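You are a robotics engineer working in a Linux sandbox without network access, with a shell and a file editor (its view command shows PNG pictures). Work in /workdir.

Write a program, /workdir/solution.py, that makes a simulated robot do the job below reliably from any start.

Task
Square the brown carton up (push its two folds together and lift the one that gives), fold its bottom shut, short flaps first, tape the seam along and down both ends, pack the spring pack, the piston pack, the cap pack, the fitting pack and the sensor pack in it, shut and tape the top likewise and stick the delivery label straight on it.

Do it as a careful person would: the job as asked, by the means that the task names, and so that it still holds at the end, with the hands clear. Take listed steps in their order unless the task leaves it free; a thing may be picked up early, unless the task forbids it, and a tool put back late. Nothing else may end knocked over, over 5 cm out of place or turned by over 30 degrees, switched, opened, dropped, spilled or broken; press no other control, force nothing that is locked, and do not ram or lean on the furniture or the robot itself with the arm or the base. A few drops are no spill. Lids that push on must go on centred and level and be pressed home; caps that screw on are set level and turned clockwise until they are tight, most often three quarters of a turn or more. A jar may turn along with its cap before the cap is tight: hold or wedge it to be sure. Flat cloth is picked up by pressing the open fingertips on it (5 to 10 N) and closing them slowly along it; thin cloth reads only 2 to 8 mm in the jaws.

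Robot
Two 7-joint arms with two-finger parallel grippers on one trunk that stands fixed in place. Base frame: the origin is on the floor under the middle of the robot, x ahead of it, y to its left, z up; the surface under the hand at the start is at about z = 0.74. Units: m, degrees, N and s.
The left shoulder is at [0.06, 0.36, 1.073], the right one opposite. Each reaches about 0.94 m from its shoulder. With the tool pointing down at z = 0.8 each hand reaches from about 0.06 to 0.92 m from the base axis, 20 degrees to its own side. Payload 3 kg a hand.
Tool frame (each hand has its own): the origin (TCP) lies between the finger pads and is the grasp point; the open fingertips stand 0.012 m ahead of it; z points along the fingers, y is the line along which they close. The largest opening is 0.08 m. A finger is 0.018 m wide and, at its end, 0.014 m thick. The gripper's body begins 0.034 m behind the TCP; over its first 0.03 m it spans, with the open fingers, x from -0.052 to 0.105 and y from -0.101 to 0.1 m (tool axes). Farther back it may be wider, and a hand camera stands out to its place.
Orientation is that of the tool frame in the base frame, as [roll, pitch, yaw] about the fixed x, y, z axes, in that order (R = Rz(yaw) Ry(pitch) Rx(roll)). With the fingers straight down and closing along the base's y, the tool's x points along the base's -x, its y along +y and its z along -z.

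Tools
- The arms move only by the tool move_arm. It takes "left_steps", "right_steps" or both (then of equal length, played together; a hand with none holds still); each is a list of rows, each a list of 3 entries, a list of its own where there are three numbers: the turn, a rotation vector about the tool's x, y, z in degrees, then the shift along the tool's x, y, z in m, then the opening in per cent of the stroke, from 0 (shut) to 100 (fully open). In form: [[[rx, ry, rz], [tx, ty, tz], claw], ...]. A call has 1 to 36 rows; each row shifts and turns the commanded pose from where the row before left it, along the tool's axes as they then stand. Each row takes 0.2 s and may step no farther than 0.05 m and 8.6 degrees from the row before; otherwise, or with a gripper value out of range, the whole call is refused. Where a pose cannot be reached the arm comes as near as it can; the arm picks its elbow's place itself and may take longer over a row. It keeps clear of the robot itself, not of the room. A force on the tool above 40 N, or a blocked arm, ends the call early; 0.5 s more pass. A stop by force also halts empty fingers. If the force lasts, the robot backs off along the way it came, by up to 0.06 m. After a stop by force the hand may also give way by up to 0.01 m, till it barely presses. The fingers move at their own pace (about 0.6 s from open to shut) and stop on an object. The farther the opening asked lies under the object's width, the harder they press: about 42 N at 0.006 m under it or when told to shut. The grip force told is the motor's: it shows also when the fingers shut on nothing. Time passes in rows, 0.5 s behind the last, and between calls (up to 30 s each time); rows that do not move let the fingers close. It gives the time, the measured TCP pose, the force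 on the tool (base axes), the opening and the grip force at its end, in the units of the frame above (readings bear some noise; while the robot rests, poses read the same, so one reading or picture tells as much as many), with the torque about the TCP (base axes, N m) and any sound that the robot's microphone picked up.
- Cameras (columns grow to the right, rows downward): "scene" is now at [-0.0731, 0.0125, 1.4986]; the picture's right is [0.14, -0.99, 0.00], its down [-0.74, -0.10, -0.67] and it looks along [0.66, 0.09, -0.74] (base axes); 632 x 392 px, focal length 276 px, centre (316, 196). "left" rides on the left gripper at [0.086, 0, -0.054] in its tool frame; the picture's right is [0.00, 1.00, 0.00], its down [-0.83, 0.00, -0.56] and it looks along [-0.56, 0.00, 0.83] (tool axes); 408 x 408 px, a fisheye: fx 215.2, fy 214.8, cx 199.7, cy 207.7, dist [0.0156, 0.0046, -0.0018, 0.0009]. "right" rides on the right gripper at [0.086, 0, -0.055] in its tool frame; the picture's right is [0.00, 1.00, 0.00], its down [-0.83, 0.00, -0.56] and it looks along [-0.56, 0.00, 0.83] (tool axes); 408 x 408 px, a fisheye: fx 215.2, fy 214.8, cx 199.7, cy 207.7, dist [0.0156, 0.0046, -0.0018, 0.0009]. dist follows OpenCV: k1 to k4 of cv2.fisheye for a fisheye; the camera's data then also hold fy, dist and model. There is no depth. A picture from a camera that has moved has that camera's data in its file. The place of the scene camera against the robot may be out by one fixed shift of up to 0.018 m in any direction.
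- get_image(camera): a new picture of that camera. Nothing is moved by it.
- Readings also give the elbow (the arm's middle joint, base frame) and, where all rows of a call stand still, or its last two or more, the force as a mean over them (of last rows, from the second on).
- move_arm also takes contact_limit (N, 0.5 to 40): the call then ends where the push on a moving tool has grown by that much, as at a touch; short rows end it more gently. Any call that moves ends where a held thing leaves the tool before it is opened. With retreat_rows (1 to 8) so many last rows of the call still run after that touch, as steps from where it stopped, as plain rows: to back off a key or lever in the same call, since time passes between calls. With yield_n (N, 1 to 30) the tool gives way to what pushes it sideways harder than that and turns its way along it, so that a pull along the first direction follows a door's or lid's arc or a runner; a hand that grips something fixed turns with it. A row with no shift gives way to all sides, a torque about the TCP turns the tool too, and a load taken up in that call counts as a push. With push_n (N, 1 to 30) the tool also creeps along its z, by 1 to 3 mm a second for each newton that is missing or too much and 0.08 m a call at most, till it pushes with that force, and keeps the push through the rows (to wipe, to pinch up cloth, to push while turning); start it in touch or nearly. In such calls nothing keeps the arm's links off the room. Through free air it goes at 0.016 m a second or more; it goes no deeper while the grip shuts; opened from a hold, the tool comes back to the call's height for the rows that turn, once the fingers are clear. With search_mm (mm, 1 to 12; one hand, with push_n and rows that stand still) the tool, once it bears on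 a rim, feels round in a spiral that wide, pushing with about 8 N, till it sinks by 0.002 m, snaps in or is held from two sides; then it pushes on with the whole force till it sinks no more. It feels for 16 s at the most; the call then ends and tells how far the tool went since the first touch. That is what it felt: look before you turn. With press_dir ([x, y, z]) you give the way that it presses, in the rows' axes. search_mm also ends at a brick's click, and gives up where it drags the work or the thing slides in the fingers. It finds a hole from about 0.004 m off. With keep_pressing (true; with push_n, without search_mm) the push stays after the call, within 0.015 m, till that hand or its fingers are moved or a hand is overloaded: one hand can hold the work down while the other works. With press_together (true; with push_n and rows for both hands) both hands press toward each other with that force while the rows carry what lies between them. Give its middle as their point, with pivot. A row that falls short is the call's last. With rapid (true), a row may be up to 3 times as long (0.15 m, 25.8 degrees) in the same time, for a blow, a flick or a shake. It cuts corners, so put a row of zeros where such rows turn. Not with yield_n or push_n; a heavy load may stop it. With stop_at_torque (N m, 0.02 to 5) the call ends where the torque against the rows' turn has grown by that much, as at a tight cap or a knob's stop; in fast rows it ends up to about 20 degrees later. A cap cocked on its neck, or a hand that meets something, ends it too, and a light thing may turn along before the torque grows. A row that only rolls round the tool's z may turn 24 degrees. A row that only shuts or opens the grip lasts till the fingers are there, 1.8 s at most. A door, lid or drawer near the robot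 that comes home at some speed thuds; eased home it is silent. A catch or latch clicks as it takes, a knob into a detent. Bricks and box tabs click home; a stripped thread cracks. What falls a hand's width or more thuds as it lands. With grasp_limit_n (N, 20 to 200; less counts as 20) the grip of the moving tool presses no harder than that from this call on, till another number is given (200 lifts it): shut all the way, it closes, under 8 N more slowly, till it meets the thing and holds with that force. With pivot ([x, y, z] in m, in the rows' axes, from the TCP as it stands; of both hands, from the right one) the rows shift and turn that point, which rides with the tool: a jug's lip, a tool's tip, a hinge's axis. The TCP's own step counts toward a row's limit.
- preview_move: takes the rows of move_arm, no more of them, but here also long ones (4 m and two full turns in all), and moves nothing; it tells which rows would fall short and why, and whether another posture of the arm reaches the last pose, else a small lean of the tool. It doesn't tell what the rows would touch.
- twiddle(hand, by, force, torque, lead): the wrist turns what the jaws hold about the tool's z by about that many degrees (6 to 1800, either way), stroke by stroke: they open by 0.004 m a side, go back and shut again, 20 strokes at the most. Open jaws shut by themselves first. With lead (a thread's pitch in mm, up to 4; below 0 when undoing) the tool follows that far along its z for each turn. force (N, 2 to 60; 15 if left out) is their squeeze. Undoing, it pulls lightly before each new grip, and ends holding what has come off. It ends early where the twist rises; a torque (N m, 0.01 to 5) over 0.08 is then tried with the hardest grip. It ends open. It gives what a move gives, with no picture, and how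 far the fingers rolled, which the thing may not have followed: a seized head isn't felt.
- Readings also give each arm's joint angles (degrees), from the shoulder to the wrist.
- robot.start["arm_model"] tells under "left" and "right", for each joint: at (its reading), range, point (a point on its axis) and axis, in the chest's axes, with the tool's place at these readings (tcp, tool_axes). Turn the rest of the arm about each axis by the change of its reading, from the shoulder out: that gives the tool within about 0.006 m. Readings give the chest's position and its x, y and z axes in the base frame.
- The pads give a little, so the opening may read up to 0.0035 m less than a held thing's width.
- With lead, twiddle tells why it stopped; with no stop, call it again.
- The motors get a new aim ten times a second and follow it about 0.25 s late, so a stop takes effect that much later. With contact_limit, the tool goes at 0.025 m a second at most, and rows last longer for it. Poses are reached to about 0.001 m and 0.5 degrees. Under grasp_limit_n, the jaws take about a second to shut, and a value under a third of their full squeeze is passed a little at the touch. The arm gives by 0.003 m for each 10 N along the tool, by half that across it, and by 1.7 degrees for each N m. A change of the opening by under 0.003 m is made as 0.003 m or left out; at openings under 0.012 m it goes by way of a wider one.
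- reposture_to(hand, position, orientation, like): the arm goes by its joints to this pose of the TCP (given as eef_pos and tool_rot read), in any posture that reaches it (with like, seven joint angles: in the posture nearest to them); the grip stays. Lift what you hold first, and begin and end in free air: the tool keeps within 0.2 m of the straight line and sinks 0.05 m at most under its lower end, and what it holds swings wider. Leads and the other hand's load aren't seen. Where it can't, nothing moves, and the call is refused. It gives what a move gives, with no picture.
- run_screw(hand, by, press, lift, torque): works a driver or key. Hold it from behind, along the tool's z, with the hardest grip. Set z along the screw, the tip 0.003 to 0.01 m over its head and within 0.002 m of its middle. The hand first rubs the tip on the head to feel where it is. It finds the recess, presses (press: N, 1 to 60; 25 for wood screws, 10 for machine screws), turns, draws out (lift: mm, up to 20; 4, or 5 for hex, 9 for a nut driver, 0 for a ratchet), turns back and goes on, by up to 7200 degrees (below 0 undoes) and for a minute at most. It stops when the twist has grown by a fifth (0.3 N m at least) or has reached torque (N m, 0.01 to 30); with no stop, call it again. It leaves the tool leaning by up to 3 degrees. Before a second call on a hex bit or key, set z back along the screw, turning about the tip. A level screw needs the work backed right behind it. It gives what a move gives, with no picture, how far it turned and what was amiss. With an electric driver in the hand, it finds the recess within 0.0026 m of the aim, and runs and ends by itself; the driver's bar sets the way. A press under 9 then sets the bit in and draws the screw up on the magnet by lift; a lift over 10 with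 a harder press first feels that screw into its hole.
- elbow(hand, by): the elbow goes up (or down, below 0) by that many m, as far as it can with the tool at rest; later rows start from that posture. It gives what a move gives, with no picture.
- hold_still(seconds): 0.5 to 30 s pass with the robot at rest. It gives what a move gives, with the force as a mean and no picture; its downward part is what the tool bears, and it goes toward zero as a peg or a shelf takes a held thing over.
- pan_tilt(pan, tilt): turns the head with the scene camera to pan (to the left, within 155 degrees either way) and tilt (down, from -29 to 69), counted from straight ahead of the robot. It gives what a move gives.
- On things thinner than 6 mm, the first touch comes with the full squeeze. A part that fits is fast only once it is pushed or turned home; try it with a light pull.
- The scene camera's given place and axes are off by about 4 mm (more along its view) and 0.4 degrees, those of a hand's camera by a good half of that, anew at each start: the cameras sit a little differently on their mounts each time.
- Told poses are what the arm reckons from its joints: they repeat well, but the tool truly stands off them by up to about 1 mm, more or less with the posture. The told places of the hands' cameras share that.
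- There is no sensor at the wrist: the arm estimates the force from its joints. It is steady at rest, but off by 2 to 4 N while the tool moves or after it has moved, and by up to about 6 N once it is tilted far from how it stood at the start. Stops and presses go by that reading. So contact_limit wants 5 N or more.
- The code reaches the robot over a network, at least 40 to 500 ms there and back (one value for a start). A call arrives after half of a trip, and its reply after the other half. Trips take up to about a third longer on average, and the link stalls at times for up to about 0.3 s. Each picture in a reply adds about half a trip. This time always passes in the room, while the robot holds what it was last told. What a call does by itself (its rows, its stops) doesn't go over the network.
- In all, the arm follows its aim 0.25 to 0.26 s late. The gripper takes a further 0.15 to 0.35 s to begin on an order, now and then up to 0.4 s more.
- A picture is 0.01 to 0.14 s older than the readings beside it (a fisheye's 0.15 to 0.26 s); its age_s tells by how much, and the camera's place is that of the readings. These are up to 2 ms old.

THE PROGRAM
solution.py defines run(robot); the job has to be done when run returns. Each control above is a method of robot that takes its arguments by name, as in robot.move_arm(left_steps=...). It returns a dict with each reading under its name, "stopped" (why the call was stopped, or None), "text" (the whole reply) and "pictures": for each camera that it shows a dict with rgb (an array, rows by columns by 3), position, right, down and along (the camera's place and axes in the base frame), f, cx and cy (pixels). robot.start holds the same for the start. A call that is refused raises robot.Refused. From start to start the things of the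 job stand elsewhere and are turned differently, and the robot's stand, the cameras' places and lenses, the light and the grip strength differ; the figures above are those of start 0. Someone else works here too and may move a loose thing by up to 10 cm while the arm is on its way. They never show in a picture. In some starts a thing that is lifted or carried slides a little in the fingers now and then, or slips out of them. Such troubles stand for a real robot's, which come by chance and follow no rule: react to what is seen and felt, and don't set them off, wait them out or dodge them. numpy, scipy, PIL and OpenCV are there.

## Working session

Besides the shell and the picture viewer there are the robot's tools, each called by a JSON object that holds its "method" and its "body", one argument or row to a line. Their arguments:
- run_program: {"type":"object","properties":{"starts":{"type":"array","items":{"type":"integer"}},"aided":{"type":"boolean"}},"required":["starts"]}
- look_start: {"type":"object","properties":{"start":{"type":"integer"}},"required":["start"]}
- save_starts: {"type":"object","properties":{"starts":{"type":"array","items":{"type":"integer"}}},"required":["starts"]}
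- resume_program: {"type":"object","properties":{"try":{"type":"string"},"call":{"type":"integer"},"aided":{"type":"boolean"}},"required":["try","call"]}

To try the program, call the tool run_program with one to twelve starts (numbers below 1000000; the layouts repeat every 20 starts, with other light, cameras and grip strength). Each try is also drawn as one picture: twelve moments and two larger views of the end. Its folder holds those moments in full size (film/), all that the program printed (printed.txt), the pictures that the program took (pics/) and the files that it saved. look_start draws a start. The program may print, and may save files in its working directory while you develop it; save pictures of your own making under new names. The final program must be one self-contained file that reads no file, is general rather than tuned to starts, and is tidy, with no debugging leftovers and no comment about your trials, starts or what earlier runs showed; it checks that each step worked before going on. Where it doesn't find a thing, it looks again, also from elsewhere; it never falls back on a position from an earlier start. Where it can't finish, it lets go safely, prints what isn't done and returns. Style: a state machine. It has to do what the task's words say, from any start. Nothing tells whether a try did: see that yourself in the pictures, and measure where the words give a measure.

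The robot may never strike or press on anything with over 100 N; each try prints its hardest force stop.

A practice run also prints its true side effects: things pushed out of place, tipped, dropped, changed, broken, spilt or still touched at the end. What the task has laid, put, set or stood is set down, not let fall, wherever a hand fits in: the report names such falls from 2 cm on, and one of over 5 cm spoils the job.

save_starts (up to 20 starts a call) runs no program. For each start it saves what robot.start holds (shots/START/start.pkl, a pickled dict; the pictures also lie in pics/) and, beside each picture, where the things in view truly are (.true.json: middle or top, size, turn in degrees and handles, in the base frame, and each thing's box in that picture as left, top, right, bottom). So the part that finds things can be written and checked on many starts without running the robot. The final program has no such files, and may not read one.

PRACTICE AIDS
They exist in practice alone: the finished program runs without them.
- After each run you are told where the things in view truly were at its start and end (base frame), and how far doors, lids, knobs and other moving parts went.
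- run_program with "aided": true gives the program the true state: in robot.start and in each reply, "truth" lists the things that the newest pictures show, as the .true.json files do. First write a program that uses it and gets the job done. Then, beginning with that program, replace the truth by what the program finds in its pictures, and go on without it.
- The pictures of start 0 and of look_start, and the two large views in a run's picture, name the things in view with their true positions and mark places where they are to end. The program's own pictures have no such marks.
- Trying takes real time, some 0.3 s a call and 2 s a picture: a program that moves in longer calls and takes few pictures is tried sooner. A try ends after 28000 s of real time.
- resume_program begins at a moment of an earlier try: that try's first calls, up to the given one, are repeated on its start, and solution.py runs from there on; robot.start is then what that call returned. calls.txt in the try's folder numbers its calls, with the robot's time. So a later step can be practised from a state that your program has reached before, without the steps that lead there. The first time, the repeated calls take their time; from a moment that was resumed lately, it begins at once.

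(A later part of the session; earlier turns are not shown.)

```bash
cd /workdir; wc src/*; ls runs | tail -5
```

```text
  297  1402 10380 src/00_base.py
  382  2231 18042 src/10_vision.py
  205  1318  9314 src/20_poses.py
  165   826  7742 src/30_arms.py
  258  1504 13671 src/40_scene.py
  610  3151 31284 src/50_job.py
 1917 10432 90433 total
055_start6
055_start7
056_start13
057_start13
058_start13
```

```bash
cd /workdir; cat src/00_base.py src/10_vision.py
```

```text
"""Erects a carton, tapes its bottom, packs it, tapes its top and labels it.

The job is a state machine (class Job). Each state looks with the hand cameras,
acts, checks the result and names the next state. Units: m, degrees, N.
"""
import collections
import copy
import functools
import itertools
import math
from typing import NamedTuple

import cv2
import numpy as np
from scipy.spatial.transform import Rotation

# ---------------------------------------------------------------- geometry

X, Y, Z = np.eye(3)
HANDS = ("left", "right")
SIDE = {"left": 1, "right": -1}


def vec(*numbers):
    return np.array(numbers, float)


def unit(v):
    return v / np.linalg.norm(v)


def sin(degrees):
    return math.sin(math.radians(degrees))


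def cos(degrees):
    return math.cos(math.radians(degrees))


def wrap(degrees, period=360):
    return (degrees + period / 2) % period - period / 2


def heading(yaw):
    return vec(cos(yaw), sin(yaw), 0)


def turn(axis, degrees):
    return Rotation.from_rotvec(axis * degrees, degrees=True).as_matrix()


def aim(fingers, camera):
    """Tool axes with the fingers along one direction and the camera toward another."""
    z = unit(fingers)
    x = unit(camera - z * (camera @ z))
    return np.column_stack([x, np.cross(z, x), z])


def leaning(toward, degrees):
    """The direction straight down, leant toward a level direction."""
    return -Z * cos(degrees) + toward * sin(degrees)


def sweep(first, last, step):
    """Evenly spaced values after the first, up to and including the last."""
    return np.linspace(first, last, 1 + max(1, math.ceil(abs(last - first) / step)))[1:]


class Pose(NamedTuple):
    """Where a tool is to be; an opening of None leaves the jaws as they are."""
    at: np.ndarray
    axes: np.ndarray
    opening: float = None

    def shifted(self, by):
        return self._replace(at=self.at + by)

    def backed(self, by):
        return self.shifted(-by * self.axes[:, 2])

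    def at_height(self, z):
        return self.shifted((z - self.at[2]) * Z)

    def opened(self, opening):
        return self._replace(opening=opening)


def placing(tool_point, at, axes, opening=None):
    """The pose that brings a point of the tool to a place."""
    return Pose(at - axes @ tool_point, axes, opening)


class Spot(NamedTuple):
    """Where a thing stands on the table and which way its long axis points."""
    x: float
    y: float
    yaw: float

    @property
    def along(self):
        return heading(self.yaw)

    @property
    def left(self):
        return heading(self.yaw + 90)

    def point(self, along=0.0, left=0.0, height=0.0):
        return vec(self.x, self.y, TABLE + height) + along * self.along + left * self.left

    def local(self, points):
        return (points - self.point()) @ np.column_stack([self.along, self.left, Z])

    def shifted(self, by):
        return Spot(self.x + by[0], self.y + by[1], self.yaw)

    def distance(self, other):
        return math.hypot(self.x - other.x, self.y - other.y)


class Block(NamedTuple):
    """An upright box, given by its ranges in the axes of a spot."""
    spot: Spot
    along: tuple
    left: tuple
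    height: tuple

    def faces(self):
        corners = np.array([self.spot.point(*c) for c in itertools.product(self.along, self.left, self.height)])
        return corners[[[0, 1, 3, 2], [4, 5, 7, 6], [0, 1, 5, 4], [2, 3, 7, 6], [0, 2, 6, 4], [1, 3, 7, 5]]]

    def rim(self, height=None):
        """Points all round the block's top."""
        top = self.faces()[5]
        points = np.vstack([np.linspace(a, b, 2 + int(np.linalg.norm(b - a) / 0.01))
                            for a, b in zip(top, np.roll(top, 1, 0))])
        return points if height is None else points * vec(1, 1, 0) + (TABLE + height) * Z

    def clearance(self, points):
        """Distance of the nearest point from the room that the block and its shadow take up."""
        low = vec(self.along[0], self.left[0], -1)
        high = vec(self.along[1], self.left[1], self.height[1])
        local = self.spot.local(points)
        return np.maximum(low - local, local - high).max(-1).min()

    def gap(self, other):
        """Distance between the footprints of two blocks."""
        return min(self.clearance(other.rim(0)), other.clearance(self.rim(0)))


def span(size):
    return -size / 2, size / 2


# ------------------------------------------------- measures of the things

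TABLE = 0.74
CARD = 0.0035
LENGTH, WIDTH, WALL, FLAP = 0.24, 0.16, 0.101, 0.08
SLEEVE = WALL + 2 * FLAP
HINGE = {True: 0.1035, False: 0.182}    # upper long creases over the table: upright or bottom up
SHORT_DROP = 0.004                      # the short flaps' creases lie this much lower
FLAT, FLAT_SKEW = (0.401, SLEEVE, 0.008), 2
FEEDER = (0.118, 0.12, 0.075)
LABEL_PANEL, LABEL_WIDTH = 0.038, 0.076
FEEDER_EDGE = -0.033                    # the edge that the label overhangs, from the label's middle


class Pack(NamedTuple):
    """A pack's measures as it lies, and its spot if that is known."""
    name: str
    length: float
    width: float
    height: float
    colour: tuple
    spot: Spot = None

    def at(self, spot):
        return self._replace(spot=spot)

    def shifted(self, by):
        return self.at(self.spot.shifted(by))

    def block(self):
        return Block(self.spot, span(self.length), span(self.width), (0, self.height))

    def ways_to_lie(self):
        a, b, c = sorted(self[1:4], reverse=True)
        return [Pack(self.name, *size, self.colour, self.spot) for size in ((a, b, c), (a, c, b), (b, c, a))]


# Colours are (warmth, greenness): log ratios of the channels, counted from the table's.
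CARD_COLOUR, RED, WHITE = (0.335, 0.02), (0.75, -0.48), (-0.14, -0.02)
PACKS = (Pack("spring pack", 0.060, 0.045, 0.032, (1.2, 0.45)),
         Pack("piston pack", 0.070, 0.050, 0.030, (-0.85, -0.04)),
         Pack("cap pack", 0.090, 0.046, 0.042, WHITE),
         Pack("fitting pack", 0.055, 0.042, 0.030, (-0.45, 0.42)),
         Pack("sensor pack", 0.050, 0.040, 0.036, (1.2, -0.02)))


# Ranges in the tool's axes: body, cable block, camera and its bracket, flange, wrist.
HAND_PARTS = (((-0.019, 0.019), (-0.101, 0.101), (-0.1, -0.034)),
              ((-0.052, -0.028), (-0.017, 0.017), (-0.078, -0.042)),
              ((0.078, 0.107), (-0.014, 0.014), (-0.077, -0.047)),
              ((0.02, 0.08), (-0.008, 0.008), (-0.09, -0.07)),
              ((-0.04, 0.04), (-0.04, 0.04), (-0.16, -0.105)),
              ((-0.047, 0.047), (-0.047, 0.047), (-0.26, -0.16)))


def finger_parts(opening):
    return [part for s in (1, -1) for part in (
        ((-0.009, 0.009), (s * opening / 2, s * (opening / 2 + 0.014)), (-0.02, 0.0125)),
        ((-0.01, 0.01), (s * opening / 2, s * (opening / 2 + 0.026)), (-0.04, -0.012)))]


def hand_faces(pose, parts):
    faces = np.vstack([Block(Spot(0, 0, 0), *part).faces() for part in parts]) - TABLE * Z
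    return faces @ pose.axes.T + pose.at


def flat_block(spot):
    """The flat carton; its spot points from the bottom flaps to the top flaps."""
    return Block(spot, span(FLAT[1]), span(FLAT[0]), (0, FLAT[2]))


def feeder_block(label):
    """The feeder under a label, whose spot points from its free end to its far end."""
    return Block(label, (FEEDER_EDGE, FEEDER_EDGE + FEEDER[0]), span(FEEDER[1]), (0, FEEDER[2]))


def label_block(spot, height):
    return Block(spot, span(3 * LABEL_PANEL), span(LABEL_WIDTH), (height - 0.0005, height))


def leaflet_blocks(foot, right, left):
    """The leaflet leans back from its foot; steps stand in for its slope."""
    return [Block(Spot(foot, 0, 0), (0.37 * low, 0.2), (right, left), (0, low + 0.03)) for low in np.arange(0, 0.26, 0.03)]


def gun_blocks(spot):
    """Handle, roll and head of the lying tape gun; its spot points from handle to head."""
    return (Block(spot, (-0.1535, -0.022), (-0.027, -0.005), (0.014, 0.044)),
            Block(spot, (-0.016, 0.09), (-0.043, 0.063), (0, 0.058)),
            Block(spot, (0.09, 0.155), (-0.063, -0.015), (0, 0.058)))


def gun_faces(spot):
    """The gun's red parts: its handle and the hub of its roll."""
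    ring = [spot.point(0.037 + 0.03 * cos(a), 0.01 + 0.03 * sin(a), 0.057) for a in range(0, 360, 30)]
    hub = [[ring[i], ring[i + 1], ring[10 - i], ring[11 - i]] for i in range(5)]
    return np.vstack([gun_blocks(spot)[0].faces(), hub])


def lying_faces(spot, skew):
    """The open sleeve on its front wall, the side walls at the skew angle to it."""
    rise = -spot.left * WIDTH * cos(skew) + Z * (WIDTH * sin(skew) + CARD)
    low = [spot.point(0, s * (LENGTH / 2 + CARD), 0.001) for s in (1, -1)]
    corners = [low[0], low[1], low[1] + rise, low[0] + rise]
    half = spot.along * SLEEVE / 2
    return np.array([[a - half, a + half, b + half, b - half] for a, b in zip(corners, corners[1:] + corners[:1])])


class Standing(NamedTuple):
    """The standing carton; flap angles count from vertical (0) inward to shut (90)."""
    spot: Spot
    upright: bool
    skew: float = 90.0
    left: float = 0.0
    right: float = 0.0
    short: float = 0.0

    def faces(self):
        spot = self.spot
        across = (WIDTH / 2 + CARD) * (spot.along * cos(self.skew) + spot.left * sin(self.skew))
        half = (LENGTH / 2 + CARD) * spot.along
        corners = [spot.point() + a * half + b * across for a, b in ((-1, 1), (1, 1), (1, -1), (-1, -1))]
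        faces = []
        for k, angle in enumerate((self.left, self.short, self.right, self.short)):
            a, b = corners[k], corners[(k + 1) % 4]
            edge = unit(b - a)
            crease = Z * (HINGE[self.upright] + CARD * max(0, sin(angle)) - SHORT_DROP * (k % 2))
            flap = FLAP * (Z * cos(angle) + vec(edge[1], -edge[0], 0) * sin(angle))
            first, last = a + crease + CARD * edge, b + crease - CARD * edge
            faces += [[a, b, b + crease, a + crease], [first, last, last + flap, first + flap]]
        return np.array(faces)


def on_end_faces(spot):
    """The carton on an end wall, halfway turned over, its taped bottom to the far side."""
    return Block(spot, (-0.115, 0.07), span(WIDTH + 2 * CARD), (0, LENGTH + 2 * CARD)).faces()


def bounds(spot, faces):
    """The block, in the axes of a spot, that holds all the faces."""
    local = spot.local(faces.reshape(-1, 3))
    return Block(spot, *zip(local.min(0), local.max(0)))


# ------------------------------------------------------------------ vision

def ramp(values, zero, one):
    return np.clip((values - zero) / (one - zero), 0, 1).astype(np.float32)


def blur(image, sigma):
    return cv2.GaussianBlur(image.astype(np.float32), (0, 0), sigma)


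def sample(image, pixels):
    pixels = pixels.astype(np.float32).reshape(len(pixels), -1, 2)
    return cv2.remap(image.astype(np.float32), pixels, None, cv2.INTER_LINEAR, borderValue=0)


def edge_points(faces, count=10):
    """Points along the edges of the faces, as faces x edges x count x 3."""
    share = ((np.arange(count) + 0.5) / count)[:, None]
    return faces[:, :, None] * (1 - share) + np.roll(faces, -1, 1)[:, :, None] * share


class View:
    """A picture of a hand camera, with the hand's own parts masked out."""

    def __init__(self, picture, hand_pose):
        self.picture = picture
        self.eye = np.array(picture["position"])
        self.axes = np.column_stack([picture[axis] for axis in ("right", "down", "along")])
        red, green, blue = np.moveaxis(np.log(blur(picture["rgb"], 0.8) + 2), -1, 0)
        self.warm, self.green = red - blue, green - (red + blue) / 2
        self.light = (red + green + blue) / 3
        rows, columns = np.indices(red.shape)
        self.free = np.hypot(columns - picture["cx"], rows - picture["cy"]) < 1.07 * picture["f"]
        self.hide(hand_faces(hand_pose, finger_parts(hand_pose.opening) + [HAND_PARTS[0]]), 6)
        self.free[int(picture["cy"] + 0.68 * picture["f"]):] = False

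    def project(self, points):
        x, y, z = np.moveaxis((points - self.eye) @ self.axes, -1, 0)
        radius = np.hypot(x, y) + 1e-9
        angle = np.arctan2(radius, z)
        bend = np.minimum(angle, 1.5) ** 2
        scale = angle * np.polyval([*self.picture["dist"][::-1], 1], bend) / radius
        return np.stack([self.picture["cx"] + self.picture["f"] * x * scale,
                         self.picture["cy"] + self.picture["fy"] * y * scale], -1)

    def silhouette(self, faces):
        mask = np.zeros(self.warm.shape, np.uint8)
        corners = np.concatenate([faces[:, :, None], edge_points(faces, 6)], 2)
        ahead = ((faces - self.eye) @ self.axes[:, 2] > 0).any(1)
        for outline in self.project(corners).reshape(len(faces), -1, 2)[ahead]:
            cv2.fillPoly(mask, [np.round(outline * 16).astype(np.int32)], 1, shift=4)
        return mask

    def hide(self, faces, margin=2):
        self.free = self.free & (cv2.dilate(self.silhouette(faces), np.ones((2 * margin + 1,) * 2)) == 0)

    def table_cast(self):
        """The table's colour in this camera, found as the commonest one beside the card's."""
        pixels = self.project(ground(0))
        seen = sample(self.free, pixels) > 0.99
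        warm, green = (sample(blur(c, 1.5), pixels)[seen] for c in (self.warm, self.green))
        guesses = np.arange(-0.4, 0.6, 0.005)
        votes = [sum(math.sqrt(np.sum(abs(warm - g - offset) < 0.025)) for offset in (0, 0, CARD_COLOUR[0]))
                 for g in guesses]
        table = abs(warm - guesses[np.argmax(votes)]) < 0.04
        return np.median(warm[table]), np.median(green[table])

    def balance(self, cast):
        """Counts colour and lightness from the table's."""
        self.warm = self.warm - cast[0]
        self.green = self.green - cast[1]
        table = self.free & (self.table() > 0.5)
        self.light = self.light - np.median(self.light[table if table.sum() > 500 else self.free])
        return self

    def table(self):
        return ramp(np.hypot(blur(self.warm, 1), blur(self.green, 1)), 0.08, 0.02)

    def card(self):
        """How much each pixel is card; at the edges, as its share in the mix with what lies behind."""
        shade, rgb = ramp(self.warm, 0.04, 0.3), blur(self.picture["rgb"], 0.6)
        cores = [cv2.erode(core.astype(np.float32), np.ones((size, size))) for core, size in ((shade > 0.7, 3), (shade < 0.4, 7))]
        inner, outer = (blur(rgb * core[..., None], 3) / (blur(core, 3)[..., None] + 1e-6) for core in cores)
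        tint = inner - outer * (inner * outer).sum(-1, keepdims=True) / ((outer ** 2).sum(-1, keepdims=True) + 1)
        share = np.clip((rgb * tint).sum(-1) / ((inner * tint).sum(-1) + 1), 0, 1)
        at_edge = (sum(cores) == 0) & (np.minimum(blur(cores[0], 3), blur(cores[1], 3)) > 0.004)
        return np.where(at_edge, share, shade)

    def tape(self):
        return ramp(self.warm, 0.42, 0.56)

    def dark(self):
        return ramp(self.light, -0.35, -1.0) * ramp(self.warm, 0.0, -0.1)

    def bright(self):
        return ramp(self.light, -0.1, 0.3) * ramp(self.warm, 0.05, -0.05)

    def paper(self):
        return ramp(blur(self.warm, 1), -0.02, -0.06) * ramp(blur(self.warm, 1), -0.2, -0.15)

    def white(self):
        return (ramp(self.warm, -0.01, -0.12) * ramp(self.warm, -0.34, -0.24)
                * ramp(self.green, 0.12, 0.06) * ramp(self.light, -1.1, -0.8))

    def tinted(self, colour):
        """How much each pixel is of the colour, from 0 to 1."""
        strength = math.hypot(*colour)
        along = (self.warm * colour[0] + self.green * colour[1]) / strength
        across = abs(self.warm * colour[1] - self.green * colour[0]) / strength
        return ramp(along / strength, 0.12, 0.6) * ramp(across - 0.12 * along, 0.14, 0.06)

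    def red(self):
        return self.tinted(RED)

    def pack(self, colour):
        """The patches of a pack's colour, with the white labels inside them filled in."""
        if colour == WHITE:
            return self.white()
        tint = self.tinted(colour)
        core = ((tint > 0.55) & self.free).astype(np.uint8)
        filled = np.zeros_like(core)
        outlines, _ = cv2.findContours(cv2.morphologyEx(core, cv2.MORPH_CLOSE, np.ones((7, 7))),
                                       cv2.RETR_EXTERNAL, cv2.CHAIN_APPROX_SIMPLE)
        for outline in outlines:
            cv2.fillConvexPoly(filled, cv2.convexHull(outline), 1)
        return np.maximum(blur(filled, 0.8), tint * cv2.dilate(filled, np.ones((7, 7))))


def layers(views, shade):
    """The views, each with a shade made of it."""
    return [(view, shade(view)) for view in views]


CELL = 0.004
GROUND_X, GROUND_Y = np.arange(0.28, 1.15, CELL), np.arange(-0.85, 0.55, CELL)


def ground(height):
    """A level grid of points over the table."""
    x, y = np.meshgrid(GROUND_X, GROUND_Y, indexing="ij")
    return np.stack([x, y, np.full_like(x, TABLE + height)], -1)


def plan_view(shaded, height):
    """The shades laid on a level grid, nearer views counting more."""
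    points = ground(height)
    total, weights = 0, 1e-6
    for view, shade in shaded:
        pixels = view.project(points)
        weight = (sample(view.free, pixels) > 0.99) / np.linalg.norm(points - view.eye, axis=-1) ** 6
        total = total + weight * sample(shade, pixels)
        weights = weights + weight
    return (total / weights).astype(np.float32)


def peaks(plan, size, count):
    """The middles of the strongest patches of about that size."""
    cells = int(size / CELL) | 1
    plan = blur(cv2.blur(plan, (cells, cells)), 2)
    for _ in range(count):
        i, j = np.unravel_index(plan.argmax(), plan.shape)
        if plan[i, j] < 0.03:
            return
        yield GROUND_X[i], GROUND_Y[j]
        plan[max(0, i - cells // 2):i + cells // 2, max(0, j - cells // 2):j + cells // 2] = 0


def trace(view, shade, model, values, reach, offsets):
    """For the model's outline in a view: edge strength across it, and how it moves with the values."""
    faces = model(*values)
    pixels = view.project(edge_points(faces))
    tangent = np.gradient(pixels, axis=2).reshape(-1, 2)
    pixels = pixels.reshape(-1, 2)
    length = np.linalg.norm(tangent, axis=1) + 1e-9
    normal = tangent[:, ::-1] * vec(1, -1) / length[:, None]
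    inside = sample(view.silhouette(faces), pixels[:, None] + vec(-2, 2)[:, None] * normal[:, None])
    normal *= np.sign(inside[:, 0] - inside[:, 1])[:, None]
    clear = sample(view.free, pixels[:, None] + vec(-3, 0, 3)[:, None] * normal[:, None]).min(1) > 0.99
    used = clear & (abs(inside[:, 0] - inside[:, 1]) > 0.8)
    if not used.any():
        return np.zeros((0, len(offsets))), np.zeros((0, len(values))), np.zeros(0)
    lines = pixels[used, None] + offsets[:, None] * normal[used, None]
    step = [sample(shade, lines + side * 1.8 * normal[used, None]) for side in (-1, 1)]
    strength = np.clip(step[0] - step[1], 0, 1) * sample(view.free, lines)
    motion = [20 * ((view.project(edge_points(model(*(values + nudge / 20)))).reshape(-1, 2) - pixels) * normal).sum(1)
              for nudge in np.diag(reach)]
    return strength, np.array(motion).T[used], length[used]


def along_rows(table, offsets, wanted):
    """Each row of the table, whose columns belong to the offsets, read at the wanted offset."""
    place = np.interp(wanted, offsets, np.linspace(0, len(offsets) - 1.001, len(offsets)))
    rows, low = np.arange(len(table)), place.astype(int)
    return table[rows, low] * (low + 1 - place) + table[rows, low + 1] * (place - low)


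def settle(strength, motion, weight, gaps, width):
    """The change of all values at once that draws the outline onto the edges close to it."""
    change = np.zeros(motion.shape[1])
    damping = 0.02 * weight.sum()
    for _ in range(6):
        left = gaps - (motion @ change)[:, None]
        pull = strength * np.exp(-(left / width) ** 2 / 2)
        weighted = motion.T * weight / (pull.sum(1) + 1)
        change += np.linalg.solve(weighted * pull.sum(1) @ motion + damping * np.eye(len(change)),
                                  weighted @ (pull * left).sum(1) - damping * change)
    return np.clip(change, -1, 1)


def fit(shaded, model, guess, reach, levels=5):
    """Moves a model's outline onto the edges of a shade, in ever finer searches.

    The first three values (x, y, yaw) are searched together, further ones each by itself.
    Returns the values and the share of the outline that lies on an edge.
    """
    values, reach = vec(*guess), vec(*reach)
    offsets = np.arange(-40, 40.1, 0.5)
    steps = np.linspace(-1, 1, 7)
    groups = [[0, 1, 2]] + [[k] for k in range(3, len(values))]
    quality = 0.0
    for level in range(levels):
        narrowed = reach * vec(*[0.5] * 3, *[0.7] * (len(values) - 3)) ** level
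        traces = [trace(view, shade, model, values, narrowed, offsets) for view, shade in shaded]
        strength, motion, weight = (np.concatenate(part) for part in zip(*traces))
        if weight.sum() < 25:
            return values, 0.0
        width = max(0.5, abs(motion[:, :2]).max() / 6)
        smooth = cv2.GaussianBlur(strength.astype(np.float32), (41, 1), 2 * width)
        change = np.zeros(len(values))
        for group in groups:
            trials = np.tile(change, (len(steps) ** len(group), 1))
            trials[:, group] = list(itertools.product(steps, repeat=len(group)))
            score = along_rows(smooth, offsets, trials @ motion.T) @ weight
            change = trials[np.argmax(score - 0.002 * weight.sum() * (trials ** 2).sum(1))]
        change += settle(strength, motion, weight, offsets - (motion @ change)[:, None], width + 1)
        values += change * narrowed
        quality = ramp(along_rows(cv2.dilate(strength, np.ones((1, 3))), offsets, motion @ change), 0.1, 0.45) @ weight / weight.sum()
    return values, quality


def search(shaded, model, seeds, reach):
    """The best fit from many first guesses."""
    rough = sorted((fit(shaded, model, seed, reach, 2) for seed in seeds), key=lambda f: -f[1])
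    fine = [fit(shaded, model, values, vec(*reach) / 2) for values, _ in rough[:4]]
    return max(fine, key=lambda f: f[1], default=(None, 0.0))


def best_spot(shaded, faces, guess, seeds, reach):
    """The spot whose faces fit, near the guess if that fits well, else anywhere; and how well."""
    def model(*values):
        return faces(Spot(*values))
    best = search(shaded, model, [guess] if guess else [], reach)
    if best[1] < 0.8:
        best = max(best, search(shaded, model, seeds(), reach), key=lambda f: f[1])
    return (Spot(*best[0]), best[1]) if best[1] >= 0.6 else (None, 0.0)


def find_flat(views, guess=None):
    card = layers(views, View.card)

    def seeds():
        return [(x, y, yaw) for x, y in peaks(plan_view(card, FLAT[2]), 0.3, 1) for yaw in range(-45, 46, 15)]
    return best_spot(card, lambda s: flat_block(s).faces(), guess, seeds, (0.045, 0.045, 10))[0]


def find_gun(views, guess=None):
    red = layers(views, View.red)

    def seeds():
        return [(x - 0.037 * cos(yaw), y - 0.037 * sin(yaw), yaw)
                for x, y in peaks(plan_view(red, 0.05), 0.05, 3) for yaw in range(-180, 180, 30)]
    return best_spot(red, gun_faces, guess, seeds, (0.02, 0.02, 18))[0]


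def find_label(views, allowed, guess=None):
    """The label on its feeder: a bright sheet with a dark surround."""
    bright = layers(views, View.bright)

    def seeds():
        surround = blur(plan_view(layers(views, View.dark), FEEDER[2]), 8)
        plan = np.sqrt(blur(plan_view(bright, FEEDER[2]), 6) * surround) * allowed
        return [(x + dx, y, yaw) for x, y in peaks(plan, 0.08, 2) for dx in (-0.03, 0) for yaw in (-30, 0, 30)]
    return best_spot(bright, lambda s: label_block(s, FEEDER[2]).faces(), guess, seeds, (0.025, 0.025, 18))[0]


def find_label_on(views, guess, height):
    """The label where it sticks on the card."""
    white = layers(views, lambda view: 1 - view.card())
    return best_spot(white, lambda s: label_block(s, height).faces(), guess, list, (0.025, 0.025, 18))[0]


def find_pack(views, ways, allowed):
    """Of the ways in which a pack may lie, the one that the views show, with its spot; or None."""
    patches = layers(views, lambda view: view.pack(ways[0].colour))

    def attempt(pack):
        def seeds():
            places = peaks(plan_view(patches, 0.7 * pack.height) * allowed, pack.length, 3)
            return [(x, y, yaw) for x, y in places for yaw in range(0, 180, 30)]
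        spot, quality = best_spot(patches, lambda s: pack.at(s).block().faces(), pack.spot, seeds, (0.018, 0.018, 18))
        if spot and pack.spot:
            spot = spot._replace(yaw=pack.spot.yaw + wrap(spot.yaw - pack.spot.yaw, 180))
        return pack.at(spot), quality
    pack = max(map(attempt, ways), key=lambda f: f[1])[0]
    return pack if pack.spot else None


def find_packed(view, pack, box, top):
    """Where in the box the pack's colour shows, in the box's axes, or None."""
    inside = (abs(box.local(ground(0))[..., :2]) < vec(LENGTH, WIDTH) / 2).all(-1)
    plan = plan_view([(view, view.pack(pack.colour))], top) * inside
    if cv2.blur(plan, (int(pack.width / CELL),) * 2).max() < 0.5:
        return None
    return box.local(vec(*next(peaks(plan, pack.length, 1)), TABLE + top))


def tape_cover(views, box, upright):
    """How much of the far end, the seam and the near end the views show to be taped."""
    top, end = HINGE[upright] + CARD, LENGTH / 2 + CARD
    stretches = (((end, top - 0.03), (end, top - 0.008), box.along), ((0.11, top), (-0.11, top), Z),
                 ((-end, top - 0.008), (-end, top - 0.03), -box.along))
    shares = []
    for first, last, normal in stretches:
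        points = np.array([[box.point(along, left, height) for left in (-0.008, 0, 0.008)]
                           for along, height in np.linspace(first, last, 20)])
        view = max(views, key=lambda v: unit(v.eye - points.mean((0, 1))) @ normal)
        shares.append(np.mean(sample(view.tape(), view.project(points)) > 0.4))
    return shares


def find_carton(views, faces, guess, shapes, spread):
    """Fits the carton's spot and some angles, of which the first set is the likeliest.

    Returns the spot, the angles and the fit's quality.
    """
    card = layers(views, View.card)

    def model(x, y, yaw, *angles):
        return faces(Spot(x, y, yaw), *angles)

    def centred(x, y, yaw, angles):
        middle = model(0, 0, yaw, *angles).mean((0, 1))
        return x - middle[0], y - middle[1], yaw, *angles
    reach = vec(0.024, 0.024, 8, *spread)
    best = search(card, model, [(*guess, *shapes[0])], reach)
    if best[1] < 0.8:
        seeds = [centred(x, y, guess.yaw + turned, angles) for x, y in peaks(plan_view(card, 0.06), 0.2, 1)
                 for turned in range(-80, 90, 20) for angles in shapes]
        best = max(best, search(card, model, seeds + [(*guess, *angles) for angles in shapes], 1.6 * reach),
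                   key=lambda f: f[1])
    values, quality = fit(card, model, best[0], reach / 4)
    return Spot(*values[:3]), values[3:], quality


def table_area(views):
    """The cells of the level grid that lie on the table: the hull of all that has its colour."""
    table = cv2.morphologyEx((plan_view(layers(views, View.table), 0) > 0.5).astype(np.uint8), cv2.MORPH_OPEN, np.ones((5, 5)))
    _, labels, stats, _ = cv2.connectedComponentsWithStats(table)
    i, j = np.nonzero((stats[labels, cv2.CC_STAT_AREA] > 600) & (table > 0))
    area = np.zeros_like(table)
    if len(i):
        cv2.fillConvexPoly(area, cv2.convexHull(np.column_stack([j, i])), 1)
    return area


def find_leaflet(views, area):
    """The leaflet's foot as (x, lowest y, highest y), or None."""
    paper = cv2.morphologyEx((plan_view(layers(views, View.paper), 0) * area > 0.5).astype(np.uint8),
                             cv2.MORPH_OPEN, np.ones((2, 3)))
    count, labels, stats, _ = cv2.connectedComponentsWithStats(paper)
    wide = [k for k in range(1, count) if stats[k, cv2.CC_STAT_WIDTH] * CELL > 0.25
            and stats[k, cv2.CC_STAT_HEIGHT] * CELL > 0.08]
    if not wide:
        return None
    sheet = labels == max(wide, key=lambda k: stats[k, cv2.CC_STAT_AREA])
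    columns = np.flatnonzero(sheet.any(0))
    feet = GROUND_X[sheet.argmax(0)[columns]]
    foot = np.percentile(feet, 30)
    width = GROUND_Y[columns[abs(feet - foot) < 0.025]]
    return foot, width.min(), width.max()
```

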